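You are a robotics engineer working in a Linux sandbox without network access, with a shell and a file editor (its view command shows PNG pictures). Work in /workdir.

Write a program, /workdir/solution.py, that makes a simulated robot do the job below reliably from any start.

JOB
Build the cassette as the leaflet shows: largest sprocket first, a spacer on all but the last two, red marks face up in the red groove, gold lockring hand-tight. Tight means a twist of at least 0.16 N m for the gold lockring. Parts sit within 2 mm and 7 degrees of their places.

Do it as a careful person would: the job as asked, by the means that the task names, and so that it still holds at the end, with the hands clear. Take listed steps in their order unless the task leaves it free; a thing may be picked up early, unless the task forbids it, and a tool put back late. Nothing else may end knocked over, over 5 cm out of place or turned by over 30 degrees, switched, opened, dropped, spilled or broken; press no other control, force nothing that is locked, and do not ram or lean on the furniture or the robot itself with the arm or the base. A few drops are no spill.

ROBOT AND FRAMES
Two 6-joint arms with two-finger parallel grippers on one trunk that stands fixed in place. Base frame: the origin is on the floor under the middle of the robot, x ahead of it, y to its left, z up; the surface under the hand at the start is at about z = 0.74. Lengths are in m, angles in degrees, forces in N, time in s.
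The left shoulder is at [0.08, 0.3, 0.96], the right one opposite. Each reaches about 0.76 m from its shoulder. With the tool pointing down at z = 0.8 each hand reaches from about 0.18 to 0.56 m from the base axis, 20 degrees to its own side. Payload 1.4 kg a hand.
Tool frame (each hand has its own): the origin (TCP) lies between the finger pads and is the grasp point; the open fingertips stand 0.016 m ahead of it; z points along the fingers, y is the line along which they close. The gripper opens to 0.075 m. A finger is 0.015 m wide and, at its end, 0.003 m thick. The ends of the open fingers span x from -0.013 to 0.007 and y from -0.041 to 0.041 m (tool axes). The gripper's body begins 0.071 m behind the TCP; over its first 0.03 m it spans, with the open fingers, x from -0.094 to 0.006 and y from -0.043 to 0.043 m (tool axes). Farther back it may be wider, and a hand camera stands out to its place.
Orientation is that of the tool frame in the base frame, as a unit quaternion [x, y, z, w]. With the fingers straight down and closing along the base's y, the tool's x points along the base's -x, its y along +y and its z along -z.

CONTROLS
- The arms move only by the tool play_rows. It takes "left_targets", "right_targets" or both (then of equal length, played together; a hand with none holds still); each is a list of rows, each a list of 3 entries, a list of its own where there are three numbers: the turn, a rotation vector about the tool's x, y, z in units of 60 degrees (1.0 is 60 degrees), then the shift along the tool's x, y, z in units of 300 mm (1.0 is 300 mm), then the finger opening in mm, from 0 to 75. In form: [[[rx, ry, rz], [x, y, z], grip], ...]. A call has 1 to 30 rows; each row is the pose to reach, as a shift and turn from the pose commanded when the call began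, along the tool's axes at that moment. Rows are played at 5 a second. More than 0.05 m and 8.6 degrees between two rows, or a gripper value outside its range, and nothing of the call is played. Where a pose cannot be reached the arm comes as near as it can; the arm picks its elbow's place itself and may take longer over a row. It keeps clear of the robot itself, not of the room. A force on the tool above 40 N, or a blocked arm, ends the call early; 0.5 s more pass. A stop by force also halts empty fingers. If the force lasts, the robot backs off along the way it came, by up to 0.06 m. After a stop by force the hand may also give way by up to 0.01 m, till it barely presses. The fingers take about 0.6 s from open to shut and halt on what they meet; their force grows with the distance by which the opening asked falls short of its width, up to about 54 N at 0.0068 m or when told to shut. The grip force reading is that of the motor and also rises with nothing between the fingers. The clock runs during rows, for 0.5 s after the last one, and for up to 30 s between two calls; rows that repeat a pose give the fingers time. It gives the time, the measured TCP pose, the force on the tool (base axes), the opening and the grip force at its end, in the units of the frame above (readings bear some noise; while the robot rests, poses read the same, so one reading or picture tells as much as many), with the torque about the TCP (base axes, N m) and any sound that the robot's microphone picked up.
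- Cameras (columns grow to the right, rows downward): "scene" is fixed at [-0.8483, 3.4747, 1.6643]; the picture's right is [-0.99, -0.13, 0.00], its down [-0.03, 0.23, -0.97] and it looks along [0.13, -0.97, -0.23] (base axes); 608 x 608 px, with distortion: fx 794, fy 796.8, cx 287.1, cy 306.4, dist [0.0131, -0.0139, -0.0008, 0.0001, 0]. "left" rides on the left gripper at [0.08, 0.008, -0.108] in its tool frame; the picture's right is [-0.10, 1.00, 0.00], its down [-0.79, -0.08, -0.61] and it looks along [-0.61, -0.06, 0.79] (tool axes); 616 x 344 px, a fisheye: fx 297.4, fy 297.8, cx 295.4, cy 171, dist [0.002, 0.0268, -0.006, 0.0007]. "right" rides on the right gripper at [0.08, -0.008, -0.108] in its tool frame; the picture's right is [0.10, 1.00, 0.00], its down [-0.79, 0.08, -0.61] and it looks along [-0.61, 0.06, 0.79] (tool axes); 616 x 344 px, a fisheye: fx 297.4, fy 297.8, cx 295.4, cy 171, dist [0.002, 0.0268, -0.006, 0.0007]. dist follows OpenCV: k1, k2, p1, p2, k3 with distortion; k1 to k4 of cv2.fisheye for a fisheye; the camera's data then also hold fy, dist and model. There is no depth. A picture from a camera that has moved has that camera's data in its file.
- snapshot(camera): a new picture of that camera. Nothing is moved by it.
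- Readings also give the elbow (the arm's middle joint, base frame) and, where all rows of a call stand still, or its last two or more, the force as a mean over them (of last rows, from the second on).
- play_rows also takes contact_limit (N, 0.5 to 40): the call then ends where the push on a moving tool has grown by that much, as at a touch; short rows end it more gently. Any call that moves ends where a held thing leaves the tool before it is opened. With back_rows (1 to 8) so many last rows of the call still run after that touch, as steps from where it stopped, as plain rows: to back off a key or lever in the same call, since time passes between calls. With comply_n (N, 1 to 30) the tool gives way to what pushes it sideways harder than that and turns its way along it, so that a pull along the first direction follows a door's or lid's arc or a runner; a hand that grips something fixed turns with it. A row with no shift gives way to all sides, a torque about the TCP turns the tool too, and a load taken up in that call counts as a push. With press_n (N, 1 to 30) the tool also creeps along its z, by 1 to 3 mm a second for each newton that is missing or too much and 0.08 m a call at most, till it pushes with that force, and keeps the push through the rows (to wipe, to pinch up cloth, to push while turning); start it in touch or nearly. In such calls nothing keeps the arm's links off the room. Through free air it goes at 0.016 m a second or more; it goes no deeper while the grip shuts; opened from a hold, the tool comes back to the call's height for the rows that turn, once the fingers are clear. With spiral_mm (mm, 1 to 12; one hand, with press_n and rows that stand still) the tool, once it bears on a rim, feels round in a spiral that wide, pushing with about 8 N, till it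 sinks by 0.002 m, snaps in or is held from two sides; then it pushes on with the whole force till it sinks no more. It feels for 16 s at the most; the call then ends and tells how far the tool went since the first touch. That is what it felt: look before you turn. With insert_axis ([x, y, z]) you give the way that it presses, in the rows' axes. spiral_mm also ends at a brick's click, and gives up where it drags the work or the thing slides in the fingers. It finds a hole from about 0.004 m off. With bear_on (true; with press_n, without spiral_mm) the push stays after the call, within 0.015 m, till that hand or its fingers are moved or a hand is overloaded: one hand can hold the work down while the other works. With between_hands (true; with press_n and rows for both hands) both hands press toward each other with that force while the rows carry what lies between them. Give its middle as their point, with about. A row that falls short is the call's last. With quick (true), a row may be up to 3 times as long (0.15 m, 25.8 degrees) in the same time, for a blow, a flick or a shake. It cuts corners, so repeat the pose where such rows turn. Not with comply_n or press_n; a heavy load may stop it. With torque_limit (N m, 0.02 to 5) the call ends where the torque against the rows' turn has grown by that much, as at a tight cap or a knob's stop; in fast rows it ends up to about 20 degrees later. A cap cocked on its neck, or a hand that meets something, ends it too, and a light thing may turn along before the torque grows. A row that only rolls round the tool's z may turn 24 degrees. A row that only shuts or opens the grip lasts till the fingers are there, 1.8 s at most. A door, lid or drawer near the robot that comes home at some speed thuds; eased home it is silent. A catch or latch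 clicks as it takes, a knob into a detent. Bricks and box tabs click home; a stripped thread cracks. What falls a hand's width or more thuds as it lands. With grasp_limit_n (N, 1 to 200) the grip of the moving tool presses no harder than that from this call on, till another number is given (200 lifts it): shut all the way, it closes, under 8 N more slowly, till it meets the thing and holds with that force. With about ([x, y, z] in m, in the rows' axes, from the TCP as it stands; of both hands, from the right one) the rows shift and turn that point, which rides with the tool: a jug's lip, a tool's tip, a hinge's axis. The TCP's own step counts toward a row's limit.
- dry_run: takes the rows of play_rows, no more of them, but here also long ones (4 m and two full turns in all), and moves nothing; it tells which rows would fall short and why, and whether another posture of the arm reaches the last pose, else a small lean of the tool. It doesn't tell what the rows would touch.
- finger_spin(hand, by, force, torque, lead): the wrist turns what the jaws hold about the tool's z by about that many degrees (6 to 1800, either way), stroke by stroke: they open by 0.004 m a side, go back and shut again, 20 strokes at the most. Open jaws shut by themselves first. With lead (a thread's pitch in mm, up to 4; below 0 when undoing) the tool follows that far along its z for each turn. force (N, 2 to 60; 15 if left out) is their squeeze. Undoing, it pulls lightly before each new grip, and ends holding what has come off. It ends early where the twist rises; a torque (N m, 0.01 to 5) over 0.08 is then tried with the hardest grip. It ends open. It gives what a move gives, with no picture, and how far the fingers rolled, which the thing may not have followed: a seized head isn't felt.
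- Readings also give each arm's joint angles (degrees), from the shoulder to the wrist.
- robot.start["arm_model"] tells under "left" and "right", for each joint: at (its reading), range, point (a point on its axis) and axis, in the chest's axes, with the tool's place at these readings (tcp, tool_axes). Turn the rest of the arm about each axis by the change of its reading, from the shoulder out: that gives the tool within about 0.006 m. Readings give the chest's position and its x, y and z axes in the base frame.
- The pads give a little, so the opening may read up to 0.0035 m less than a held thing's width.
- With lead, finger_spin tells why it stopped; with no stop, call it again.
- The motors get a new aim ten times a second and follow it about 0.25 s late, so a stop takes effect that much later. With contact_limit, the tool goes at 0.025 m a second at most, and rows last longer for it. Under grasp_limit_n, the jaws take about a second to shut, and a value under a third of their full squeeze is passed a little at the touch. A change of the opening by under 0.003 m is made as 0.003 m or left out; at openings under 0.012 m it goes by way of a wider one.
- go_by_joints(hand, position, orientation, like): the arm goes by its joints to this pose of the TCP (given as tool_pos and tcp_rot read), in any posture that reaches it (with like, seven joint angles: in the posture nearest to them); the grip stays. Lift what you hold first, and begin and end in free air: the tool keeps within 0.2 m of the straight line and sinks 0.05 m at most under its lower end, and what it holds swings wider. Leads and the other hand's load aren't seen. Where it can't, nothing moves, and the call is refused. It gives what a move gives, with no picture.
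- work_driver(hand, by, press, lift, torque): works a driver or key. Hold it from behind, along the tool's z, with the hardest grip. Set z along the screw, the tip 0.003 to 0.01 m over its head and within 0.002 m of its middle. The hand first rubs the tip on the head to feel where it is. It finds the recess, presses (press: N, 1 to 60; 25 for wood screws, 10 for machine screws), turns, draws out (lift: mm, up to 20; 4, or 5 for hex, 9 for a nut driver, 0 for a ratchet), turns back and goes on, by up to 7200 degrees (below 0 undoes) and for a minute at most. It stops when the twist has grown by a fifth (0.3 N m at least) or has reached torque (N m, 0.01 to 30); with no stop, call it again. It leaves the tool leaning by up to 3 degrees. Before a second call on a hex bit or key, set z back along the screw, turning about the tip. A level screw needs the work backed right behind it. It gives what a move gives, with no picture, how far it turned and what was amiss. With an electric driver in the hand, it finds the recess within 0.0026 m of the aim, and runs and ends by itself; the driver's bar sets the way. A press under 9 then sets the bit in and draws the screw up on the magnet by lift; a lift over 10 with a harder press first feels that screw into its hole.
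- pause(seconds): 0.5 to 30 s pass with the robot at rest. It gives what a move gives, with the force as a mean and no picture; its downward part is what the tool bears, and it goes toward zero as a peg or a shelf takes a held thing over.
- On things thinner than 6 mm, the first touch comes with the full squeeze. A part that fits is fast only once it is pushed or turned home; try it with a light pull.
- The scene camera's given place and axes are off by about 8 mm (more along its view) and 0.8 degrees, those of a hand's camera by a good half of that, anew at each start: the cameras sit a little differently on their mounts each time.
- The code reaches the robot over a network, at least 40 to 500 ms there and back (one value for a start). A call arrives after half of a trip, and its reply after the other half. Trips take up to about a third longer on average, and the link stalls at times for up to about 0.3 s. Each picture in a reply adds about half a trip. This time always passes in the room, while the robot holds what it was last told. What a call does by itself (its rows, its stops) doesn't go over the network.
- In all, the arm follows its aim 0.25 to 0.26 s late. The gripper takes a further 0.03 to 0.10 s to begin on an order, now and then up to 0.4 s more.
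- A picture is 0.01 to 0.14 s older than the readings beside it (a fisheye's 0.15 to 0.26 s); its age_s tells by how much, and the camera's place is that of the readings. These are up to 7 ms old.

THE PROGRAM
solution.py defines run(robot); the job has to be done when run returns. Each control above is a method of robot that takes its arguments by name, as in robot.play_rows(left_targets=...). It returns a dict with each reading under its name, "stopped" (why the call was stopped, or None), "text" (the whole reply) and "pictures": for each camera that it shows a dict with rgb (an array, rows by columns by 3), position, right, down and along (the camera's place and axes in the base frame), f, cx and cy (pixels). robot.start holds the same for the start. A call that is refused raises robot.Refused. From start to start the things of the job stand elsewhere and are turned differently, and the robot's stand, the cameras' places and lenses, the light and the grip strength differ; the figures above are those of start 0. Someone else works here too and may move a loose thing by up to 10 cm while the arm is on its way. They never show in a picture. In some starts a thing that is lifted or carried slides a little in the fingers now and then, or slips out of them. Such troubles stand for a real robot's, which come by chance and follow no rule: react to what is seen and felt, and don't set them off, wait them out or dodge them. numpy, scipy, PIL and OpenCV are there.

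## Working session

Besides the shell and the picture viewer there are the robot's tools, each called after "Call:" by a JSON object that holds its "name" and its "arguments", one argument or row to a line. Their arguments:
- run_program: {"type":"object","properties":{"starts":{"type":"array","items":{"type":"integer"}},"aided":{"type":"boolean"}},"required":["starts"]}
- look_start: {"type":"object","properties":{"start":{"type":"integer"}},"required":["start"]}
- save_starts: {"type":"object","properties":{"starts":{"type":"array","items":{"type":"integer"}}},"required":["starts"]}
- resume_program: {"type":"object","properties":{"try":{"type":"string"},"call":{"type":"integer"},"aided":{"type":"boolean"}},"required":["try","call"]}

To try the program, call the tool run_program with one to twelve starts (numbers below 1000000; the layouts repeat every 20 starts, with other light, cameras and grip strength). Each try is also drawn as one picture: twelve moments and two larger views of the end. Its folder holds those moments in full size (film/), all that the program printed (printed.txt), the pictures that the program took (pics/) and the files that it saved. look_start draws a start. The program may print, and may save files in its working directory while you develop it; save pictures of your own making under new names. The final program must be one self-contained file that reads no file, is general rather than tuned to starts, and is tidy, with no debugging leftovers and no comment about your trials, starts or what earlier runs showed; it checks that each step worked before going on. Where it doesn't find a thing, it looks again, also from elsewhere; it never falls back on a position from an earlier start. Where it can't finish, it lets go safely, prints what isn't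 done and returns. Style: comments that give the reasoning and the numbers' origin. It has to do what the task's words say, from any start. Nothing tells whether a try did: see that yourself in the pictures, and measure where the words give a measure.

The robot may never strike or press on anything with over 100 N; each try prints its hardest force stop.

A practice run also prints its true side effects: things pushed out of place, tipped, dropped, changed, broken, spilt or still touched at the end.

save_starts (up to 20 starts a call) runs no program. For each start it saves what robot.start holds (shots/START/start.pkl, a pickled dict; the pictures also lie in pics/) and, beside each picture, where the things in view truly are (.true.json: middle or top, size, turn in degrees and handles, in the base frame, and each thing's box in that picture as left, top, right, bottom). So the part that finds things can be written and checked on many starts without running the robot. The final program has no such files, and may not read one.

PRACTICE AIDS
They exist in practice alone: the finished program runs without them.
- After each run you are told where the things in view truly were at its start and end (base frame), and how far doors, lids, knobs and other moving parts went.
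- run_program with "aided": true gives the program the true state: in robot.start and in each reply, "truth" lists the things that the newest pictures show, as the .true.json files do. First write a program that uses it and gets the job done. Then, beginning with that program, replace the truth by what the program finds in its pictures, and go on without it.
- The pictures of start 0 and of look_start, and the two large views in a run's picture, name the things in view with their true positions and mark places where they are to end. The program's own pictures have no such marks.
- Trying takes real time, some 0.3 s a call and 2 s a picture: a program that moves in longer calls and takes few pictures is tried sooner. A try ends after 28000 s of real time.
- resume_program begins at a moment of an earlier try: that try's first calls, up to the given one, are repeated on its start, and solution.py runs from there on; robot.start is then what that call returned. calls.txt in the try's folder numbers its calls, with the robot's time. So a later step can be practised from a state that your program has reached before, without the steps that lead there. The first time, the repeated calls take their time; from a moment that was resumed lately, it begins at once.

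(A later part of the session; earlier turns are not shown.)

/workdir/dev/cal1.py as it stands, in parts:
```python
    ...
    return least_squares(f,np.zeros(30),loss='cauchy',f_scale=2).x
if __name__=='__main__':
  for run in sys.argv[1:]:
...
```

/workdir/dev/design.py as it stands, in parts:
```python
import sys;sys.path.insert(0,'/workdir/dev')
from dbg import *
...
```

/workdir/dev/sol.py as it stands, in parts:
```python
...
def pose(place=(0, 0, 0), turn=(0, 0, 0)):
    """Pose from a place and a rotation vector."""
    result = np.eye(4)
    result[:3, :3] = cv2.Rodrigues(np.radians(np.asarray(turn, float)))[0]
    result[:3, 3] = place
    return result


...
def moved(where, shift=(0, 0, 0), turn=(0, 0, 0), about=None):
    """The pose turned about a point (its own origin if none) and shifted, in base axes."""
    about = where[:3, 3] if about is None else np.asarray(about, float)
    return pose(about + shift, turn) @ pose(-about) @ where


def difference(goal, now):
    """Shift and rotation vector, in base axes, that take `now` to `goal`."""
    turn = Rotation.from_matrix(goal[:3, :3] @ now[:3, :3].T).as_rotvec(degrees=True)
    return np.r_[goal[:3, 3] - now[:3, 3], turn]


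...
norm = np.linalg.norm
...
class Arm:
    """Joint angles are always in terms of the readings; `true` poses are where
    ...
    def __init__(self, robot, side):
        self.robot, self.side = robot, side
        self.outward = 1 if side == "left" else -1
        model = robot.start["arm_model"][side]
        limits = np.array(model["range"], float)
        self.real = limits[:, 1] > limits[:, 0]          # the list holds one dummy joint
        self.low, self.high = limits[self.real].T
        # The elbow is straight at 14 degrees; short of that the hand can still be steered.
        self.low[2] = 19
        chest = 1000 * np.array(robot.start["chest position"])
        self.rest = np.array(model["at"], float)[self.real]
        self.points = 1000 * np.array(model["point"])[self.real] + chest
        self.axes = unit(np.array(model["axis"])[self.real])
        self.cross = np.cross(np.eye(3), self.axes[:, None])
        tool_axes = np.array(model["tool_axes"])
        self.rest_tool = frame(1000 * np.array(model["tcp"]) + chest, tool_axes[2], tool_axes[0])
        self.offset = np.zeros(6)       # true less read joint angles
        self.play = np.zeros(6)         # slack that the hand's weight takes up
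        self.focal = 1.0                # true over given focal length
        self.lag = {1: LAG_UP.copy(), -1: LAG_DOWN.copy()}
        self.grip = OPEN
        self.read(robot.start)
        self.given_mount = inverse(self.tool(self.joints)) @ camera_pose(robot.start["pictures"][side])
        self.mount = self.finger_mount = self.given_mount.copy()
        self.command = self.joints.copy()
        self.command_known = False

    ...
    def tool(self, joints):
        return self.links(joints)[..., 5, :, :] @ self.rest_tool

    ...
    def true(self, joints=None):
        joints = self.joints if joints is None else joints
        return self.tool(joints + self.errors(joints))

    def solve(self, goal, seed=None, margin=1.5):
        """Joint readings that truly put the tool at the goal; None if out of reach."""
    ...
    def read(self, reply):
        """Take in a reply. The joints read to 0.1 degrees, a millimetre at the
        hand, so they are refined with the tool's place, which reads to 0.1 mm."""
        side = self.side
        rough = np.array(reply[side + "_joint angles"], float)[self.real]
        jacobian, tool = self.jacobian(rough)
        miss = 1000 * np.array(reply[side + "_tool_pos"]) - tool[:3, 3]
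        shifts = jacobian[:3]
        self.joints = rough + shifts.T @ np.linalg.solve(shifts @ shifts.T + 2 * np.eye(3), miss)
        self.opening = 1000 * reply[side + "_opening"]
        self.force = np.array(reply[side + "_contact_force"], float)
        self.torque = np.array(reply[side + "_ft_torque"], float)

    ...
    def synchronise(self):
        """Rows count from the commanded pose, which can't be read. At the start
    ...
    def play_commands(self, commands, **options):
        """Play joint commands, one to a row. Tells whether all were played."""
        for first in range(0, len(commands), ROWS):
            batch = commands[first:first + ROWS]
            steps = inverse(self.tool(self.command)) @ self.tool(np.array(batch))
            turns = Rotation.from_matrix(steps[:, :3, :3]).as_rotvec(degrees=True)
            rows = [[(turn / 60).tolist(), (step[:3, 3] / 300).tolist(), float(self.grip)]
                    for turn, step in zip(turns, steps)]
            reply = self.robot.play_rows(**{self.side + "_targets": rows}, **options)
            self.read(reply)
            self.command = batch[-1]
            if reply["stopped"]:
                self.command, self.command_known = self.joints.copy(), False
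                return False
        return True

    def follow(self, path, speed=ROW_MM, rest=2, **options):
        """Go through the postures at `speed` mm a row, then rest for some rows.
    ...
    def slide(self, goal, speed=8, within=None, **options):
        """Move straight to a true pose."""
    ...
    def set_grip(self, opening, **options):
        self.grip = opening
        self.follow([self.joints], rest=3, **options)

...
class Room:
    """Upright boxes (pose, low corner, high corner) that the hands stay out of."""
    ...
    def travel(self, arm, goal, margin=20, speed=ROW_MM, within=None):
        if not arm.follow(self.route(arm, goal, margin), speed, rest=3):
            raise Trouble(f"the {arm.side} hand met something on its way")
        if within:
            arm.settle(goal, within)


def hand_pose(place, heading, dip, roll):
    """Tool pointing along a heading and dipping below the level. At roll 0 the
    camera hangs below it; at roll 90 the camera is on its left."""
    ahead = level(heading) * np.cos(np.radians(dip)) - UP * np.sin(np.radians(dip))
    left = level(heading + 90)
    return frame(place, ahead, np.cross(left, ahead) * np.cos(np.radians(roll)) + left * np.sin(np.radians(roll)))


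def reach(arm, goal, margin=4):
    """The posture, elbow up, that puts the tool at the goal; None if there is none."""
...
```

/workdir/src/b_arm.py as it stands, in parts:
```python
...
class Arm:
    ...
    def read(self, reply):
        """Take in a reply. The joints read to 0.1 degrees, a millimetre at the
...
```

```bash
cd /workdir; df -h /workdir /tmp | cat; du -sh runs/008_start5; head -12 runs/008_start5/calls.txt; ls runs/008_start5/pics | head -12; cat runs/008_start5/pics/005_left.json 2>/dev/null | head -30
cat > dev/rec.py <<'E'
"""Dev harness: records every call (pictures are in the try's pics folder)."""
import sys,pickle,os,threading,time,traceback,glob,json
import numpy as np,cv2
cv2.setNumThreads(0)
np.set_printoptions(suppress=True,linewidth=220,precision=2)
def watchdog(sec,rec=None):
    def bark():
        print('WATCHDOG',flush=True)
        if rec:rec.save()
        os._exit(3)
    t=threading.Timer(sec,bark);t.daemon=True;t.start();return t
def strip(r):
    r=dict(r);r['pictures']={c:{k:v for k,v in p.items() if k!='rgb'} for c,p in r.get('pictures',{}).items()};return r
class Rec:
    def __init__(s,robot,base=0):
        s.robot=robot;s.start=robot.start;s.Refused=robot.Refused;s.log=[('start',{},strip(robot.start))];s.base=base;s.notes=[];s.out=open('log.txt','w');s.t0=time.time()
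    def __getattr__(s,name):
        if name.startswith('__'):raise AttributeError(name)
        f=getattr(s.robot,name)
        def g(**kw):
            r=f(**kw);s.log.append((name,kw,strip(r)));s.last=r
            if 'truth' in r and name=='snapshot':s.truth={t['name']+('' if t['name']!='cassette spacer' else str(i)):t for i,t in enumerate(r['truth'])}
            if r.get('stopped'):s.say('STOPPED',r['stopped'],r['text'][:300])
            return r
        return g
    @property
    def n(s):return s.base+len(s.log)-1
    def say(s,*a):print(f'[{s.n}]',*a,file=s.out,flush=True)
    def note(s,kind,**kw):s.notes.append(dict(kind=kind,n=s.n,**kw))
    def save(s):pickle.dump(dict(log=s.log,notes=s.notes,base=s.base),open('log.pkl','wb'))
def main(robot,fn,limit=900,base=0):
    rec=Rec(robot,base);w=watchdog(limit,rec)
    try:fn(rec)
    except Exception:
        rec.say(traceback.format_exc());print(traceback.format_exc()[-600:])
    finally:
        w.cancel();rec.save();print('calls',rec.n,'real',round(time.time()-rec.t0),'cpu',round(time.process_time()))
def load(run):
    d=glob.glob(f'/workdir/runs/{run}*')[0];D=pickle.load(open(d+'/log.pkl','rb'));D['dir']=d;return D
def reply(D,n):
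    r=dict(D['log'][n-D['base']][2]);r['pictures']={c:dict(p) for c,p in r['pictures'].items()}
    for c,p in r['pictures'].items():
        f=f"{D['dir']}/pics/{n-D['base'] if not os.path.exists(D['dir']+f'/pics/{n:03d}_{c}.png') else n:03d}_{c}.png"
        p['rgb']=cv2.imread(f)[...,::-1].copy()
    return r
E
cat > dev/fake.py <<'E'
"""Kinematic stand-in robot for offline checks of loops and row limits."""
import sys,pickle,json,os,numpy as np
sys.path[:0]=['/workdir','/workdir/dev']
from sol import *
class Fake:
    class Refused(Exception):pass
    def __init__(s,n=13):
        s.start=pickle.load(open(f'/workdir/shots/{n}/start.pkl','rb'));s.A={h:Arm(s,h) for h in('left','right')};s.cmd={h:a.tool(a.joints) for h,a in s.A.items()};s.g=dict(left=75,right=75)
    def rep(s):
        r=dict(s.start);r['pictures']={}
        for h,a in s.A.items():
            q=np.zeros(7);q[a.real]=a.joints;r[h+'_joint angles']=q.round(1).tolist();r[h+'_tool_pos']=(a.tool(a.joints)[:3,3]/1000).round(4).tolist();r[h+'_opening']=s.g[h]/1000
        return r
    def put(s,h,T):
        q=s.A[h].solve(T,margin=-3);assert q is not None,'unreachable';s.A[h].joints=q;s.cmd[h]=T
    def play_rows(s,**k):
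        for h in s.A:
            rows=k.get(h+'_targets');T0=s.cmd[h]
            if rows:
                assert len(rows)<=30
                for r,t,g in rows:
                    T=T0@pose(np.array(t)*300,np.array(r)*60);d=difference(T,s.cmd[h]);assert norm(d[:3])<=50 and norm(d[3:])<=8.6,d;s.put(h,T);s.g[h]=g
        return s.rep()
    def go_by_joints(s,hand,position,orientation,like=None):
        T=pose(np.array(position)*1000,Rotation.from_quat(orientation).as_rotvec(degrees=True));s.put(hand,T);return s.rep()
    def pause(s,**k):return s.rep()
    def snapshot(s,camera):
        a=s.A[camera];p=dict(s.start['pictures'][camera]);C=a.tool(a.joints)@a.given_mount;p.update(position=C[:3,3]/1000,right=C[:3,0],down=C[:3,1],along=C[:3,2]);return dict(pictures={camera:p},stopped=None,text='')
if __name__=='__main__':
    os.chdir('/tmp');import solution;solution.run(Fake(int(sys.argv[1]) if len(sys.argv)>1 else 13))
E
cat > solution.py <<'E'
import sys;sys.path.insert(0,'/workdir/dev')
import rec
from sol import *
VIEWS=[((320,170,910),20,70,0),((330,150,900),30,70,30),((370,160,910),20,60,30),((380,180,940),10,40,60),((370,120,910),-30,70,-30),((320,120,930),-70,50,-60),
 ((600,-30,1010),-40,50,-120),((590,-40,980),-30,50,90),((430,20,970),40,30,-150)]
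def job(r):
    A={h:Arm(r,h) for h in('left','right')};room=Room(A)
    room.boxes.update(low=(pose(),(0,-900,0),(1500,900,840)),kit=(pose(),(430,-400,0),(1500,400,920)),leaf=(pose((615,0,745),(0,29,0)),(0,-230,-50),(300,230,310)))
    def look(a,tag):
        a.look();r.note('look',h=a.side,tag=tag,q=a.joints.copy(),cmd=a.command.copy(),opening=a.opening)
    for h,a in A.items():
        s=a.outward;q0=a.joints.copy();a.synchronise();r.say('sync',a.joints-q0,r.last['text'][:200] if hasattr(r,'last') else '')
        a.slide(moved(a.true(),(-40,0,90)),30);look(a,'open')
        room.travel(a,reach(a,hand_pose((400,380*s,1050),0,10,0)),30);look(a,'open');a.set_grip(0);a.follow([a.joints],rest=3);look(a,'shut')
    for h,a in A.items():
        s=a.outward
        for p,hd,dip,roll in VIEWS:
            q=reach(a,hand_pose(np.multiply(p,(1,s,1)),hd*s,dip,roll*s))
            room.travel(a,q,30);r.say(h,'miss',difference(a.tool(q),a.tool(a.joints)),'lag',a.command-a.joints,'F',a.force);look(a,'view')
        if h=='left':
            q=reach(a,hand_pose((470,40,1000),-20,45,0));room.travel(a,q,30)
            for d in [(0,0,0),(2,0,0),(0,2,0),(0,-1,0),(-1,0,-1),(0,-2,0),(0,1,2),(0,0,-6)]:
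                q=a.solve(moved(a.tool(q),d));e=[]
                for k in range(5):
                    a.follow([q]);e.append(round(norm(difference(a.tool(q),a.tool(a.joints))[:3]),2))
                    if e[-1]<.3:break
                r.say('step',d,e,a.joints-q,a.lag[1],a.lag[-1]);look(a,'step')
        room.travel(a,reach(a,hand_pose((380,380*s,1000),0,45,0)),30)
def run(robot):rec.main(robot,job,600)
E
timeout 300 python dev/fake.py; head -40 /tmp/log.txt
```

```text
Filesystem      Size  Used Avail Use% Mounted on
/dev/vda        252G  1.8G   80G   3% /
/dev/vda        252G  1.8G   80G   3% /
84M	runs/008_start5
1 1.9 s play_rows
2 4.0 s play_rows
3 8.4 s play_rows
4 8.8 s snapshot
5 11.7 s play_rows
6 12.1 s snapshot
7 14.4 s play_rows
8 14.8 s snapshot
9 17.8 s play_rows
10 18.3 s snapshot
11 22.8 s play_rows
12 23.2 s snapshot
000_left.json
000_left.png
000_right.json
000_right.png
000_scene.json
000_scene.png
005_left.json
005_left.png
007_left.json
007_left.png
010_left.json
010_left.png
{"position": [0.4022, 0.2173, 1.0366], "right": [0.5173, 0.0581, 0.8539], "down": [-0.6146, -0.6691, 0.4179], "along": [0.5956, -0.7408, -0.3105], "f": 297.4, "cx": 295.4, "cy": 171.0, "fy": 297.8, "dist": [0.002, 0.0268, -0.006, 0.0007], "model": "fisheye", "age_s": 0.245}calls 73 real 1 cpu 1
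[1] sync [ 0.   -0.    0.01 -0.02  0.   -0.  ] time: 0.0
left_tool_pos: [0.3992, 0.2998, 0.8811]
left_tcp_rot: [0.003, 1.0, 0.003, 0.003]
left_contact_force: [-0.4, -0.1, -0.6]
left_ft_torque: [-0.01, 0.02, -0.01]
left_opening: 0.075
left_finger_f
[9] sync [0. 0. 0. 0. 0. 0.] time: 0.0
left_tool_pos: [0.3992, 0.2998, 0.8811]
left_tcp_rot: [0.003, 1.0, 0.003, 0.003]
left_contact_force: [-0.4, -0.1, -0.6]
left_ft_torque: [-0.01, 0.02, -0.01]
left_opening: 0.075
left_finger_f
[17] left miss [ 0.21 -0.01  1.59 -0.29 -0.15 -0.19] lag [ 0.01  0.02 -0.03  0.02 -0.   -0.04] F [-0.4 -0.1 -0.6]
[19] left miss [-0.01  0.1  -0.01 -0.05 -0.    0.08] lag [-0.03 -0.01  0.01  0.   -0.04  0.03] F [-0.4 -0.1 -0.6]
[21] left miss [ 0.09  0.   -0.01  0.08 -0.03 -0.07] lag [ 0.02  0.01 -0.01  0.    0.02 -0.04] F [-0.4 -0.1 -0.6]
[23] left miss [-0.09 -0.2  -0.01 -0.13 -0.02  0.01] lag [-0.02 -0.04  0.03 -0.03 -0.04  0.04] F [-0.4 -0.1 -0.6]
[25] left miss [ 0.11  0.1  -0.01 -0.04  0.02  0.08] lag [-0.02 -0.    0.01 -0.01 -0.04  0.01] F [-0.4 -0.1 -0.6]
[27] left miss [ 0.01  0.01 -0.12  0.04 -0.03 -0.06] lag [-0.   -0.01  0.01 -0.02 -0.02 -0.03] F [-0.4 -0.1 -0.6]
[29] left miss [ 0.02 -0.11  0.    0.05 -0.04  0.  ] lag [ 0.01  0.01 -0.02  0.    0.03 -0.01] F [-0.4 -0.1 -0.6]
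[32] left miss [-0.   -0.    0.1  -0.08  0.02  0.04] lag [-0.   -0.01  0.03 -0.05 -0.    0.04] F [-0.4 -0.1 -0.6]
[34] left miss [ 0.11 -0.11 -0.01  0.    0.03 -0.02] lag [-0.01 -0.    0.   -0.02 -0.01 -0.02] F [-0.4 -0.1 -0.6]
[37] step (0, 0, 0) [np.float64(0.24)] [ 0.    0.   -0.03 -0.01  0.01  0.04] [-0.01  0.   -0.02 -0.01 -0.01  0.  ] [-0.01 -0.01  0.    0.02 -0.03 -0.02]
[39] step (2, 0, 0) [np.float64(0.02)] [-0.01  0.02 -0.03  0.04 -0.05 -0.05] [-0.01 -0.01 -0.02 -0.04 -0.01  0.  ] [-0.   -0.01  0.04  0.02  0.02  0.02]
[41] step (0, 2, 0) [np.float64(0.22)] [-0.02 -0.02 -0.02  0.03 -0.01  0.03] [-0.01 -0.01  0.   -0.04 -0.01  0.  ] [ 0.02  0.01  0.04 -0.01  0.04 -0.01]
[43] step (0, -1, 0) [np.float64(0.09)] [-0.01 -0.02  0.05 -0.05 -0.    0.05] [-0.    0.    0.    0.01 -0.01 -0.05] [ 0.02  0.01 -0.01 -0.01  0.04 -0.01]
[45] step (-1, 0, -1) [np.float64(0.11)] [-0.02 -0.    0.03 -0.03 -0.05 -0.02] [ 0.01  0.   -0.02  0.01  0.04 -0.05] [ 0.02  0.01 -0.01  0.02  0.04 -0.01]
[47] step (0, -2, 0) [np.float64(0.02)] [ 0.01  0.01 -0.02  0.02  0.   -0.09] [ 0.   -0.01 -0.02 -0.01  0.04  0.04] [ 0.02  0.01  0.01  0.02  0.04 -0.01]
[49] step (0, 1, 2) [np.float64(0.1)] [ 0.03  0.    0.03 -0.04  0.08 -0.  ] [ 0.   -0.01 -0.02  0.03  0.04  0.04] [-0.01  0.   -0.02  0.02 -0.05 -0.01]
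[51] step (0, 0, -6) [np.float64(0.16)] [-0.01  0.   -0.02  0.   -0.04  0.  ] [ 0.   -0.01 -0.    0.03  0.04  0.04] [-0.01  0.   -0.02  0.02 -0.01 -0.01]
[54] right miss [ 0.2  -0.09  1.5   0.29 -0.14  0.19] lag [-0.01  0.02 -0.01 -0.01 -0.01 -0.05] F [-0.7 -0.4  0.1]
[56] right miss [-0.    0.01  0.1  -0.03 -0.06 -0.01] lag [ 0.03 -0.01  0.01 -0.02  0.06  0.02] F [-0.7 -0.4  0.1]
[58] right miss [-0.1   0.11 -0.1   0.04  0.03  0.  ] lag [ 0.   -0.    0.    0.    0.01  0.03] F [-0.7 -0.4  0.1]
[60] right miss [ 0.09 -0.1  -0.   -0.05  0.01  0.  ] lag [ 0.01  0.02 -0.01  0.01  0.03 -0.01] F [-0.7 -0.4  0.1]
[62] right miss [ 0.01  0.01 -0.    0.02  0.02 -0.03] lag [-0.01 -0.01  0.01 -0.01 -0.02 -0.02] F [-0.7 -0.4  0.1]
[64] right miss [-0.02 -0.01  0.01 -0.03 -0.05  0.01] lag [ 0.01 -0.01  0.   -0.    0.03 -0.02] F [-0.7 -0.4  0.1]
[66] right miss [ 0.01 -0.09 -0.    0.05  0.07 -0.04] lag [-0.    0.02 -0.05  0.05 -0.01  0.05] F [-0.7 -0.4  0.1]
[69] right miss [ 0.09  0.09  0.31  0.05 -0.05 -0.05] lag [ 0.01  0.   -0.   -0.    0.02  0.03] F [-0.7 -0.4  0.1]
[71] right miss [ 0.01  0.01 -0.   -0.05  0.09  0.03] lag [-0.    0.   -0.03  0.04 -0.02 -0.04] F [-0.7 -0.4  0.1]
```

```bash
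cd /workdir; python - <<'E'
s=open('dev/rec.py').read()
i=s.index('def reply(')
s=s[:i]+'''def reply(D,n):
    i=n-D['base'];r=dict(D['log'][i][2]);r['pictures']={c:dict(p) for c,p in r['pictures'].items()}
    if 'files' not in D:
        fs=sorted(glob.glob(D['dir']+'/pics/*.png'),key=lambda f:int(os.path.basename(f).split('_')[0]));sn=[k for k,e in enumerate(D['log']) if e[0]=='snapshot']
        D['files']=dict(zip(sn,fs[len(fs)-len(sn):]))
    for c,p in r['pictures'].items():
        p['rgb']=cv2.imread(D['files'][i] if i else f"{D['dir']}/pics/000_{c}.png")[...,::-1].copy()
    return r
'''
open('dev/rec.py','w').write(s)
E
```

```text
(no output)
```

Call:
{"name": "run_program", "arguments": {
  "starts": [20,21,22,23,24,25,26,27],
  "aided": true
}}

```text
start 20: the program ran to its end; ended at 48 s after 31 calls; force stops 0; side effects: none; picture: runs/009_start20/film.png
truly, at the start (base frame, m): thirty-two-tooth sprocket middle [0.636, 0.265, 0.822], turned -90.0 degrees; cassette spacer middle [0.446, 0.142, 0.763], turned -90.0 degrees; twenty-eight-tooth sprocket middle [0.616, -0.225, 0.814], turned -90.0 degrees; cassette spacer middle [0.521, 0.142, 0.763], turned -90.0 degrees; twenty-four-tooth sprocket middle [0.566, 0.265, 0.806], turned -90.0 degrees; cassette spacer middle [0.596, 0.142, 0.763], turned -90.0 degrees; twenty-one-tooth sprocket middle [0.536, -0.225, 0.8], turned -90.0 degrees; cassette spacer middle [0.446, -0.102, 0.763], turned -90.0 degrees; eighteen-tooth sprocket middle [0.501, 0.264, 0.795], turned -90.0 degrees; cassette spacer middle [0.521, -0.102, 0.763], turned -90.0 degrees; sixteen-tooth sprocket middle [0.461, -0.227, 0.791], turned -90.0 degrees; cassette spacer middle [0.596, -0.102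, 0.763], turned -90.0 degrees; fourteen-tooth sprocket middle [0.441, 0.263, 0.787], turned -90.0 degrees; twelve-tooth sprocket middle [0.456, 0.062, 0.764], turned -90.0 degrees; gold lockring middle [0.456, -0.022, 0.764], turned -90.0 degrees; red t-shirt middle [0.558, -0.526, 0.77], its own corners (two of the hem, then the upper outer ends) [[0.651, -0.453, 0.743], [0.514, -0.489, 0.742], [0.518, -0.509, 0.754], [0.641, -0.537, 0.741]], the middle of its top edge [0.498, -0.561, 0.745], 19% lying open
truly, at the end (base frame, m): thirty-two-tooth sprocket middle [0.636, 0.265, 0.822], turned -90.0 degrees; cassette spacer middle [0.446, 0.142, 0.763], turned -90.0 degrees; twenty-eight-tooth sprocket middle [0.616, -0.225, 0.814], turned -90.0 degrees; cassette spacer middle [0.521, 0.142, 0.763], turned -90.0 degrees; twenty-four-tooth sprocket middle [0.566, 0.265, 0.806], turned -90.0 degrees; cassette spacer middle [0.596, 0.142, 0.763], turned -90.0 degrees; twenty-one-tooth sprocket middle [0.536, -0.225, 0.8], turned -90.0 degrees; cassette spacer middle [0.446, -0.102, 0.763], turned -90.0 degrees; eighteen-tooth sprocket middle [0.501, 0.264, 0.795], turned -90.0 degrees; cassette spacer middle [0.521, -0.102, 0.763], turned -90.0 degrees; sixteen-tooth sprocket middle [0.461, -0.227, 0.791], turned -90.0 degrees; cassette spacer middle [0.596, -0.102, 0.763], turned -90.0 degrees; fourteen-tooth sprocket middle [0.441, 0.263, 0.787], turned -90.0 degrees; twelve-tooth sprocket middle [0.456, 0.062, 0.764], turned -90.0 degrees; gold lockring middle [0.456, -0.022, 0.764], turned -90.0 degrees; hub stand middle [0.601, 0.02, 0.835], turned -90.0 degrees
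ds + commands[-1:] * rest, **options):
           ~~~~~~~~~~~~~~~~~~^^^^^^^^^^^^^^^^^^^^^^^^^^^^^^^^^^^^^^^^^^^^
  File "/workdir/dev/sol.py", line 220, in play_commands
    reply = self.robot.play_rows(**{self.side + "_targets": rows}, **options)
  File "/workdir/dev/rec.py", line 21, in g
    r=f(**kw);s.log.append((name,kw,strip(r)));s.last=r
           ~~~~~~~~~~~~^^
Refused: row 1 steps farther than a row can; nothing moved

calls 30 real 43 cpu 1

start 21: the program ran to its end; ended at 70 s after 36 calls; force stops 0; side effects: none; picture: runs/009_start21/film.png
truly, at the start (base frame, m): thirty-two-tooth sprocket middle [0.536, 0.265, 0.822], turned -90.0 degrees; cassette spacer middle [0.346, 0.142, 0.763], turned -90.0 degrees; twenty-eight-tooth sprocket middle [0.516, -0.225, 0.814], turned -90.0 degrees; cassette spacer middle [0.421, 0.142, 0.763], turned -90.0 degrees; twenty-four-tooth sprocket middle [0.466, 0.265, 0.806], turned -90.0 degrees; cassette spacer middle [0.496, 0.142, 0.763], turned -90.0 degrees; twenty-one-tooth sprocket middle [0.436, -0.225, 0.8], turned -90.0 degrees; cassette spacer middle [0.346, -0.102, 0.763], turned -90.0 degrees; eighteen-tooth sprocket middle [0.401, 0.264, 0.795], turned -90.0 degrees; cassette spacer middle [0.421, -0.102, 0.763], turned -90.0 degrees; sixteen-tooth sprocket middle [0.361, -0.227, 0.791], turned -90.0 degrees; cassette spacer middle [0.496, -0.102, 0.763], turned -90.0 degrees; fourteen-tooth sprocket middle [0.341, 0.263, 0.787], turned -90.0 degrees; twelve-tooth sprocket middle [0.356, 0.062, 0.764], turned -90.0 degrees; gold lockring middle [0.356, -0.022, 0.764], turned -90.0 degrees; red t-shirt middle [0.458, -0.526, 0.77], its own corners (two of the hem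, then the upper outer ends) [[0.551, -0.453, 0.743], [0.414, -0.489, 0.742], [0.418, -0.509, 0.754], [0.541, -0.537, 0.741]], the middle of its top edge [0.398, -0.561, 0.745], 19% lying open
truly, at the end (base frame, m): thirty-two-tooth sprocket middle [0.536, 0.265, 0.822], turned -90.0 degrees; twenty-eight-tooth sprocket middle [0.516, -0.225, 0.814], turned -90.0 degrees; twenty-four-tooth sprocket middle [0.466, 0.265, 0.806], turned -90.0 degrees; cassette spacer middle [0.496, 0.142, 0.763], turned -90.0 degrees; twenty-one-tooth sprocket middle [0.436, -0.225, 0.8], turned -90.0 degrees; cassette spacer middle [0.346, -0.102, 0.763], turned -90.0 degrees; eighteen-tooth sprocket middle [0.401, 0.264, 0.795], turned -90.0 degrees; cassette spacer middle [0.421, -0.102, 0.763], turned -90.0 degrees; sixteen-tooth sprocket middle [0.361, -0.227, 0.791], turned -90.0 degrees; cassette spacer middle [0.496, -0.102, 0.763], turned -90.0 degrees; fourteen-tooth sprocket middle [0.341, 0.263, 0.787], turned -90.0 degrees; twelve-tooth sprocket middle [0.356, 0.062, 0.764], turned -90.0 degrees; gold lockring middle [0.356, -0.022, 0.764], turned -90.0 degrees; hub stand middle [0.501, 0.02, 0.835], turned -90.0 degrees; cassette parts board middle [0.446, 0.02, 0.758], turned -90.0 degrees; cassette leaflet middle [0.716, 0.02, 0.873], turned -90.0 degrees
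ds + commands[-1:] * rest, **options):
           ~~~~~~~~~~~~~~~~~~^^^^^^^^^^^^^^^^^^^^^^^^^^^^^^^^^^^^^^^^^^^^
  File "/workdir/dev/sol.py", line 220, in play_commands
    reply = self.robot.play_rows(**{self.side + "_targets": rows}, **options)
  File "/workdir/dev/rec.py", line 21, in g
    r=f(**kw);s.log.append((name,kw,strip(r)));s.last=r
           ~~~~~~~~~~~~^^
Refused: row 1 steps farther than a row can; nothing moved

calls 35 real 55 cpu 1

start 22: the program ran to its end; ended at 169 s after 105 calls; force stops 0; side effects: none; picture: runs/009_start22/film.png
truly, at the start (base frame, m): thirty-two-tooth sprocket middle [0.586, 0.215, 0.822], turned -90.0 degrees; cassette spacer middle [0.396, 0.092, 0.763], turned -90.0 degrees; twenty-eight-tooth sprocket middle [0.566, -0.275, 0.814], turned -90.0 degrees; cassette spacer middle [0.471, 0.092, 0.763], turned -90.0 degrees; twenty-four-tooth sprocket middle [0.516, 0.215, 0.806], turned -90.0 degrees; cassette spacer middle [0.546, 0.092, 0.763], turned -90.0 degrees; twenty-one-tooth sprocket middle [0.486, -0.275, 0.8], turned -90.0 degrees; cassette spacer middle [0.396, -0.152, 0.763], turned -90.0 degrees; eighteen-tooth sprocket middle [0.451, 0.214, 0.795], turned -90.0 degrees; cassette spacer middle [0.471, -0.152, 0.763], turned -90.0 degrees; sixteen-tooth sprocket middle [0.411, -0.277, 0.791], turned -90.0 degrees; cassette spacer middle [0.546, -0.152, 0.763], turned -90.0 degrees; fourteen-tooth sprocket middle [0.391, 0.213, 0.787], turned -90.0 degrees; twelve-tooth sprocket middle [0.406, 0.012, 0.764], turned -90.0 degrees; gold lockring middle [0.406, -0.072, 0.764], turned -90.0 degrees; red t-shirt middle [0.508, -0.576, 0.77], its own corners (two of the hem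, then the upper outer ends) [[0.601, -0.503, 0.743], [0.464, -0.539, 0.742], [0.468, -0.559, 0.754], [0.591, -0.587, 0.741]], the middle of its top edge [0.448, -0.611, 0.745], 19% lying open
truly, at the end (base frame, m): thirty-two-tooth sprocket middle [0.586, 0.215, 0.822], turned -90.0 degrees; cassette spacer middle [0.396, 0.092, 0.763], turned -90.0 degrees; twenty-eight-tooth sprocket middle [0.566, -0.275, 0.814], turned -90.0 degrees; cassette spacer middle [0.471, 0.092, 0.763], turned -90.0 degrees; twenty-four-tooth sprocket middle [0.516, 0.215, 0.806], turned -90.0 degrees; cassette spacer middle [0.546, 0.092, 0.763], turned -90.0 degrees; twenty-one-tooth sprocket middle [0.486, -0.275, 0.8], turned -90.0 degrees; cassette spacer middle [0.396, -0.152, 0.763], turned -90.0 degrees; eighteen-tooth sprocket middle [0.451, 0.214, 0.795], turned -90.0 degrees; cassette spacer middle [0.471, -0.152, 0.763], turned -90.0 degrees; sixteen-tooth sprocket middle [0.411, -0.277, 0.791], turned -90.0 degrees; cassette spacer middle [0.546, -0.152, 0.763], turned -90.0 degrees; fourteen-tooth sprocket middle [0.391, 0.213, 0.787], turned -90.0 degrees; twelve-tooth sprocket middle [0.406, 0.012, 0.764], turned -90.0 degrees; gold lockring middle [0.406, -0.072, 0.764], turned -90.0 degrees; red t-shirt middle [0.508, -0.576, 0.77], its own corners (two of the hem, then the upper outer ends) [[0.601, -0.503, 0.743], [0.464, -0.539, 0.742], [0.468, -0.559, 0.754], [0.591, -0.587, 0.741]], the middle of its top edge [0.448, -0.611, 0.745], 19% lying open
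calls 105 real 123 cpu 2

start 23: the program ran to its end; ended at 58 s after 36 calls; force stops 0; side effects: none; picture: runs/009_start23/film.png
truly, at the start (base frame, m): thirty-two-tooth sprocket middle [0.536, 0.215, 0.822], turned -90.0 degrees; cassette spacer middle [0.346, 0.092, 0.763], turned -90.0 degrees; twenty-eight-tooth sprocket middle [0.516, -0.275, 0.814], turned -90.0 degrees; cassette spacer middle [0.421, 0.092, 0.763], turned -90.0 degrees; twenty-four-tooth sprocket middle [0.466, 0.215, 0.806], turned -90.0 degrees; cassette spacer middle [0.496, 0.092, 0.763], turned -90.0 degrees; twenty-one-tooth sprocket middle [0.436, -0.275, 0.8], turned -90.0 degrees; cassette spacer middle [0.346, -0.152, 0.763], turned -90.0 degrees; eighteen-tooth sprocket middle [0.401, 0.214, 0.795], turned -90.0 degrees; cassette spacer middle [0.421, -0.152, 0.763], turned -90.0 degrees; sixteen-tooth sprocket middle [0.361, -0.277, 0.791], turned -90.0 degrees; cassette spacer middle [0.496, -0.152, 0.763], turned -90.0 degrees; fourteen-tooth sprocket middle [0.341, 0.213, 0.787], turned -90.0 degrees; twelve-tooth sprocket middle [0.356, 0.012, 0.764], turned -90.0 degrees; gold lockring middle [0.356, -0.072, 0.764], turned -90.0 degrees; red t-shirt middle [0.458, -0.576, 0.77], its own corners (two of the hem, then the upper outer ends) [[0.551, -0.503, 0.743], [0.414, -0.539, 0.742], [0.418, -0.559, 0.754], [0.541, -0.587, 0.741]], the middle of its top edge [0.398, -0.611, 0.745], 19% lying open
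truly, at the end (base frame, m): thirty-two-tooth sprocket middle [0.536, 0.215, 0.822], turned -90.0 degrees; twenty-eight-tooth sprocket middle [0.516, -0.275, 0.814], turned -90.0 degrees; cassette spacer middle [0.421, 0.092, 0.763], turned -90.0 degrees; twenty-four-tooth sprocket middle [0.466, 0.215, 0.806], turned -90.0 degrees; cassette spacer middle [0.496, 0.092, 0.763], turned -90.0 degrees; twenty-one-tooth sprocket middle [0.436, -0.275, 0.8], turned -90.0 degrees; cassette spacer middle [0.346, -0.152, 0.763], turned -90.0 degrees; eighteen-tooth sprocket middle [0.401, 0.214, 0.795], turned -90.0 degrees; cassette spacer middle [0.421, -0.152, 0.763], turned -90.0 degrees; sixteen-tooth sprocket middle [0.361, -0.277, 0.791], turned -90.0 degrees; cassette spacer middle [0.496, -0.152, 0.763], turned -90.0 degrees; fourteen-tooth sprocket middle [0.341, 0.213, 0.787], turned -90.0 degrees; twelve-tooth sprocket middle [0.356, 0.012, 0.764], turned -90.0 degrees; gold lockring middle [0.356, -0.072, 0.764], turned -90.0 degrees; hub stand middle [0.501, -0.03, 0.835], turned -90.0 degrees; cassette parts board middle [0.446, -0.03, 0.758], turned -90.0 degrees
ds + commands[-1:] * rest, **options):
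           ~~~~~~~~~~~~~~~~~~^^^^^^^^^^^^^^^^^^^^^^^^^^^^^^^^^^^^^^^^^^^^
  File "/workdir/dev/sol.py", line 220, in play_commands
    reply = self.robot.play_rows(**{self.side + "_targets": rows}, **options)
  File "/workdir/dev/rec.py", line 21, in g
    r=f(**kw);s.log.append((name,kw,strip(r)));s.last=r
           ~~~~~~~~~~~~^^
Refused: row 1 steps farther than a row can; nothing moved

calls 35 real 48 cpu 1

start 24: the program ran to its end; ended at 53 s after 36 calls; force stops 0; side effects: none; picture: runs/009_start24/film.png
truly, at the start (base frame, m): thirty-two-tooth sprocket middle [0.636, 0.265, 0.822], turned -90.0 degrees; cassette spacer middle [0.446, 0.142, 0.763], turned -90.0 degrees; twenty-eight-tooth sprocket middle [0.616, -0.225, 0.814], turned -90.0 degrees; cassette spacer middle [0.521, 0.142, 0.763], turned -90.0 degrees; twenty-four-tooth sprocket middle [0.566, 0.265, 0.806], turned -90.0 degrees; cassette spacer middle [0.596, 0.142, 0.763], turned -90.0 degrees; twenty-one-tooth sprocket middle [0.536, -0.225, 0.8], turned -90.0 degrees; cassette spacer middle [0.446, -0.102, 0.763], turned -90.0 degrees; eighteen-tooth sprocket middle [0.501, 0.264, 0.795], turned -90.0 degrees; cassette spacer middle [0.521, -0.102, 0.763], turned -90.0 degrees; sixteen-tooth sprocket middle [0.461, -0.227, 0.791], turned -90.0 degrees; cassette spacer middle [0.596, -0.102, 0.763], turned -90.0 degrees; fourteen-tooth sprocket middle [0.441, 0.263, 0.787], turned -90.0 degrees; twelve-tooth sprocket middle [0.456, 0.062, 0.764], turned -90.0 degrees; gold lockring middle [0.456, -0.022, 0.764], turned -90.0 degrees; red t-shirt middle [0.558, -0.526, 0.77], its own corners (two of the hem, then the upper outer ends) [[0.651, -0.453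, 0.743], [0.514, -0.489, 0.742], [0.518, -0.509, 0.754], [0.641, -0.537, 0.741]], the middle of its top edge [0.498, -0.561, 0.745], 19% lying open
truly, at the end (base frame, m): thirty-two-tooth sprocket middle [0.636, 0.265, 0.822], turned -90.0 degrees; cassette spacer middle [0.446, 0.142, 0.763], turned -90.0 degrees; twenty-eight-tooth sprocket middle [0.616, -0.225, 0.814], turned -90.0 degrees; cassette spacer middle [0.521, 0.142, 0.763], turned -90.0 degrees; twenty-four-tooth sprocket middle [0.566, 0.265, 0.806], turned -90.0 degrees; cassette spacer middle [0.596, 0.142, 0.763], turned -90.0 degrees; twenty-one-tooth sprocket middle [0.536, -0.225, 0.8], turned -90.0 degrees; cassette spacer middle [0.446, -0.102, 0.763], turned -90.0 degrees; eighteen-tooth sprocket middle [0.501, 0.264, 0.795], turned -90.0 degrees; cassette spacer middle [0.521, -0.102, 0.763], turned -90.0 degrees; sixteen-tooth sprocket middle [0.461, -0.227, 0.791], turned -90.0 degrees; cassette spacer middle [0.596, -0.102, 0.763], turned -90.0 degrees; fourteen-tooth sprocket middle [0.441, 0.263, 0.787], turned -90.0 degrees; twelve-tooth sprocket middle [0.456, 0.062, 0.764], turned -90.0 degrees; gold lockring middle [0.456, -0.022, 0.764], turned -90.0 degrees; hub stand middle [0.601, 0.02, 0.835], turned -90.0 degrees
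ds + commands[-1:] * rest, **options):
           ~~~~~~~~~~~~~~~~~~^^^^^^^^^^^^^^^^^^^^^^^^^^^^^^^^^^^^^^^^^^^^
  File "/workdir/dev/sol.py", line 220, in play_commands
    reply = self.robot.play_rows(**{self.side + "_targets": rows}, **options)
  File "/workdir/dev/rec.py", line 21, in g
    r=f(**kw);s.log.append((name,kw,strip(r)));s.last=r
           ~~~~~~~~~~~~^^
Refused: row 1 steps farther than a row can; nothing moved

calls 35 real 46 cpu 1

start 25: the program ran to its end; ended at 54 s after 36 calls; force stops 0; side effects: none; picture: runs/009_start25/film.png
truly, at the start (base frame, m): thirty-two-tooth sprocket middle [0.536, 0.265, 0.822], turned -90.0 degrees; cassette spacer middle [0.346, 0.142, 0.763], turned -90.0 degrees; twenty-eight-tooth sprocket middle [0.516, -0.225, 0.814], turned -90.0 degrees; cassette spacer middle [0.421, 0.142, 0.763], turned -90.0 degrees; twenty-four-tooth sprocket middle [0.466, 0.265, 0.806], turned -90.0 degrees; cassette spacer middle [0.496, 0.142, 0.763], turned -90.0 degrees; twenty-one-tooth sprocket middle [0.436, -0.225, 0.8], turned -90.0 degrees; cassette spacer middle [0.346, -0.102, 0.763], turned -90.0 degrees; eighteen-tooth sprocket middle [0.401, 0.264, 0.795], turned -90.0 degrees; cassette spacer middle [0.421, -0.102, 0.763], turned -90.0 degrees; sixteen-tooth sprocket middle [0.361, -0.227, 0.791], turned -90.0 degrees; cassette spacer middle [0.496, -0.102, 0.763], turned -90.0 degrees; fourteen-tooth sprocket middle [0.341, 0.263, 0.787], turned -90.0 degrees; twelve-tooth sprocket middle [0.356, 0.062, 0.764], turned -90.0 degrees; gold lockring middle [0.356, -0.022, 0.764], turned -90.0 degrees; red t-shirt middle [0.458, -0.526, 0.77], its own corners (two of the hem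, then the upper outer ends) [[0.551, -0.453, 0.743], [0.414, -0.489, 0.742], [0.418, -0.509, 0.754], [0.541, -0.537, 0.741]], the middle of its top edge [0.398, -0.561, 0.745], 19% lying open
truly, at the end (base frame, m): thirty-two-tooth sprocket middle [0.536, 0.265, 0.822], turned -90.0 degrees; twenty-eight-tooth sprocket middle [0.516, -0.225, 0.814], turned -90.0 degrees; twenty-four-tooth sprocket middle [0.466, 0.265, 0.806], turned -90.0 degrees; cassette spacer middle [0.496, 0.142, 0.763], turned -90.0 degrees; twenty-one-tooth sprocket middle [0.436, -0.225, 0.8], turned -90.0 degrees; cassette spacer middle [0.346, -0.102, 0.763], turned -90.0 degrees; eighteen-tooth sprocket middle [0.401, 0.264, 0.795], turned -90.0 degrees; cassette spacer middle [0.421, -0.102, 0.763], turned -90.0 degrees; sixteen-tooth sprocket middle [0.361, -0.227, 0.791], turned -90.0 degrees; cassette spacer middle [0.496, -0.102, 0.763], turned -90.0 degrees; fourteen-tooth sprocket middle [0.341, 0.263, 0.787], turned -90.0 degrees; twelve-tooth sprocket middle [0.356, 0.062, 0.764], turned -90.0 degrees; gold lockring middle [0.356, -0.022, 0.764], turned -90.0 degrees; hub stand middle [0.501, 0.02, 0.835], turned -90.0 degrees; cassette parts board middle [0.446, 0.02, 0.758], turned -90.0 degrees; red t-shirt middle [0.458, -0.526, 0.77], its own corners (two of the hem, then the upper outer ends) [[0.551, -0.453, 0.743], [0.414, -0.489, 0.742], [0.418, -0.509, 0.754], [0.541, -0.537, 0.741]], the middle of its top edge [0.398, -0.561, 0.745], 19% lying open
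ds + commands[-1:] * rest, **options):
           ~~~~~~~~~~~~~~~~~~^^^^^^^^^^^^^^^^^^^^^^^^^^^^^^^^^^^^^^^^^^^^
  File "/workdir/dev/sol.py", line 220, in play_commands
    reply = self.robot.play_rows(**{self.side + "_targets": rows}, **options)
  File "/workdir/dev/rec.py", line 21, in g
    r=f(**kw);s.log.append((name,kw,strip(r)));s.last=r
           ~~~~~~~~~~~~^^
Refused: row 1 steps farther than a row can; nothing moved

calls 35 real 48 cpu 1

start 26: the program ran to its end; ended at 155 s after 100 calls; force stops 0; side effects: none; picture: runs/009_start26/film.png
truly, at the start (base frame, m): thirty-two-tooth sprocket middle [0.586, 0.215, 0.822], turned -90.0 degrees; cassette spacer middle [0.396, 0.092, 0.763], turned -90.0 degrees; twenty-eight-tooth sprocket middle [0.566, -0.275, 0.814], turned -90.0 degrees; cassette spacer middle [0.471, 0.092, 0.763], turned -90.0 degrees; twenty-four-tooth sprocket middle [0.516, 0.215, 0.806], turned -90.0 degrees; cassette spacer middle [0.546, 0.092, 0.763], turned -90.0 degrees; twenty-one-tooth sprocket middle [0.486, -0.275, 0.8], turned -90.0 degrees; cassette spacer middle [0.396, -0.152, 0.763], turned -90.0 degrees; eighteen-tooth sprocket middle [0.451, 0.214, 0.795], turned -90.0 degrees; cassette spacer middle [0.471, -0.152, 0.763], turned -90.0 degrees; sixteen-tooth sprocket middle [0.411, -0.277, 0.791], turned -90.0 degrees; cassette spacer middle [0.546, -0.152, 0.763], turned -90.0 degrees; fourteen-tooth sprocket middle [0.391, 0.213, 0.787], turned -90.0 degrees; twelve-tooth sprocket middle [0.406, 0.012, 0.764], turned -90.0 degrees; gold lockring middle [0.406, -0.072, 0.764], turned -90.0 degrees; red t-shirt middle [0.508, -0.576, 0.77], its own corners (two of the hem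, then the upper outer ends) [[0.601, -0.503, 0.743], [0.464, -0.539, 0.742], [0.468, -0.559, 0.754], [0.591, -0.587, 0.741]], the middle of its top edge [0.448, -0.611, 0.745], 19% lying open
truly, at the end (base frame, m): thirty-two-tooth sprocket middle [0.586, 0.215, 0.822], turned -90.0 degrees; cassette spacer middle [0.396, 0.092, 0.763], turned -90.0 degrees; twenty-eight-tooth sprocket middle [0.566, -0.275, 0.814], turned -90.0 degrees; cassette spacer middle [0.471, 0.092, 0.763], turned -90.0 degrees; twenty-four-tooth sprocket middle [0.516, 0.215, 0.806], turned -90.0 degrees; cassette spacer middle [0.546, 0.092, 0.763], turned -90.0 degrees; twenty-one-tooth sprocket middle [0.486, -0.275, 0.8], turned -90.0 degrees; cassette spacer middle [0.396, -0.152, 0.763], turned -90.0 degrees; eighteen-tooth sprocket middle [0.451, 0.214, 0.795], turned -90.0 degrees; cassette spacer middle [0.471, -0.152, 0.763], turned -90.0 degrees; sixteen-tooth sprocket middle [0.411, -0.277, 0.791], turned -90.0 degrees; cassette spacer middle [0.546, -0.152, 0.763], turned -90.0 degrees; fourteen-tooth sprocket middle [0.391, 0.213, 0.787], turned -90.0 degrees; twelve-tooth sprocket middle [0.406, 0.012, 0.764], turned -90.0 degrees; gold lockring middle [0.406, -0.072, 0.764], turned -90.0 degrees; hub stand middle [0.551, -0.03, 0.835], turned -90.0 degrees
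ds + commands[-1:] * rest, **options):
           ~~~~~~~~~~~~~~~~~~^^^^^^^^^^^^^^^^^^^^^^^^^^^^^^^^^^^^^^^^^^^^
  File "/workdir/dev/sol.py", line 220, in play_commands
    reply = self.robot.play_rows(**{self.side + "_targets": rows}, **options)
  File "/workdir/dev/rec.py", line 21, in g
    r=f(**kw);s.log.append((name,kw,strip(r)));s.last=r
           ~~~~~~~~~~~~^^
Refused: row 1 steps farther than a row can; nothing moved

calls 99 real 114 cpu 2

start 27: the program ran to its end; ended at 71 s after 36 calls; force stops 0; side effects: none; picture: runs/009_start27/film.png
truly, at the start (base frame, m): thirty-two-tooth sprocket middle [0.536, 0.215, 0.822], turned -90.0 degrees; cassette spacer middle [0.346, 0.092, 0.763], turned -90.0 degrees; twenty-eight-tooth sprocket middle [0.516, -0.275, 0.814], turned -90.0 degrees; cassette spacer middle [0.421, 0.092, 0.763], turned -90.0 degrees; twenty-four-tooth sprocket middle [0.466, 0.215, 0.806], turned -90.0 degrees; cassette spacer middle [0.496, 0.092, 0.763], turned -90.0 degrees; twenty-one-tooth sprocket middle [0.436, -0.275, 0.8], turned -90.0 degrees; cassette spacer middle [0.346, -0.152, 0.763], turned -90.0 degrees; eighteen-tooth sprocket middle [0.401, 0.214, 0.795], turned -90.0 degrees; cassette spacer middle [0.421, -0.152, 0.763], turned -90.0 degrees; sixteen-tooth sprocket middle [0.361, -0.277, 0.791], turned -90.0 degrees; cassette spacer middle [0.496, -0.152, 0.763], turned -90.0 degrees; fourteen-tooth sprocket middle [0.341, 0.213, 0.787], turned -90.0 degrees; twelve-tooth sprocket middle [0.356, 0.012, 0.764], turned -90.0 degrees; gold lockring middle [0.356, -0.072, 0.764], turned -90.0 degrees; red t-shirt middle [0.458, -0.576, 0.77], its own corners (two of the hem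, then the upper outer ends) [[0.551, -0.503, 0.743], [0.414, -0.539, 0.742], [0.418, -0.559, 0.754], [0.541, -0.587, 0.741]], the middle of its top edge [0.398, -0.611, 0.745], 19% lying open
truly, at the end (base frame, m): thirty-two-tooth sprocket middle [0.536, 0.215, 0.822], turned -90.0 degrees; cassette spacer middle [0.346, 0.092, 0.763], turned -90.0 degrees; twenty-eight-tooth sprocket middle [0.516, -0.275, 0.814], turned -90.0 degrees; cassette spacer middle [0.421, 0.092, 0.763], turned -90.0 degrees; twenty-four-tooth sprocket middle [0.466, 0.215, 0.806], turned -90.0 degrees; cassette spacer middle [0.496, 0.092, 0.763], turned -90.0 degrees; twenty-one-tooth sprocket middle [0.436, -0.275, 0.8], turned -90.0 degrees; cassette spacer middle [0.346, -0.152, 0.763], turned -90.0 degrees; eighteen-tooth sprocket middle [0.401, 0.214, 0.795], turned -90.0 degrees; cassette spacer middle [0.421, -0.152, 0.763], turned -90.0 degrees; sixteen-tooth sprocket middle [0.361, -0.277, 0.791], turned -90.0 degrees; cassette spacer middle [0.496, -0.152, 0.763], turned -90.0 degrees; twelve-tooth sprocket middle [0.356, 0.012, 0.764], turned -90.0 degrees; gold lockring middle [0.356, -0.072, 0.764], turned -90.0 degrees; hub stand middle [0.501, -0.03, 0.835], turned -90.0 degrees; cassette parts board middle [0.446, -0.03, 0.758], turned -90.0 degrees
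ds + commands[-1:] * rest, **options):
           ~~~~~~~~~~~~~~~~~~^^^^^^^^^^^^^^^^^^^^^^^^^^^^^^^^^^^^^^^^^^^^
  File "/workdir/dev/sol.py", line 220, in play_commands
    reply = self.robot.play_rows(**{self.side + "_targets": rows}, **options)
  File "/workdir/dev/rec.py", line 21, in g
    r=f(**kw);s.log.append((name,kw,strip(r)));s.last=r
           ~~~~~~~~~~~~^^
Refused: row 1 steps farther than a row can; nothing moved

calls 35 real 57 cpu 1
```

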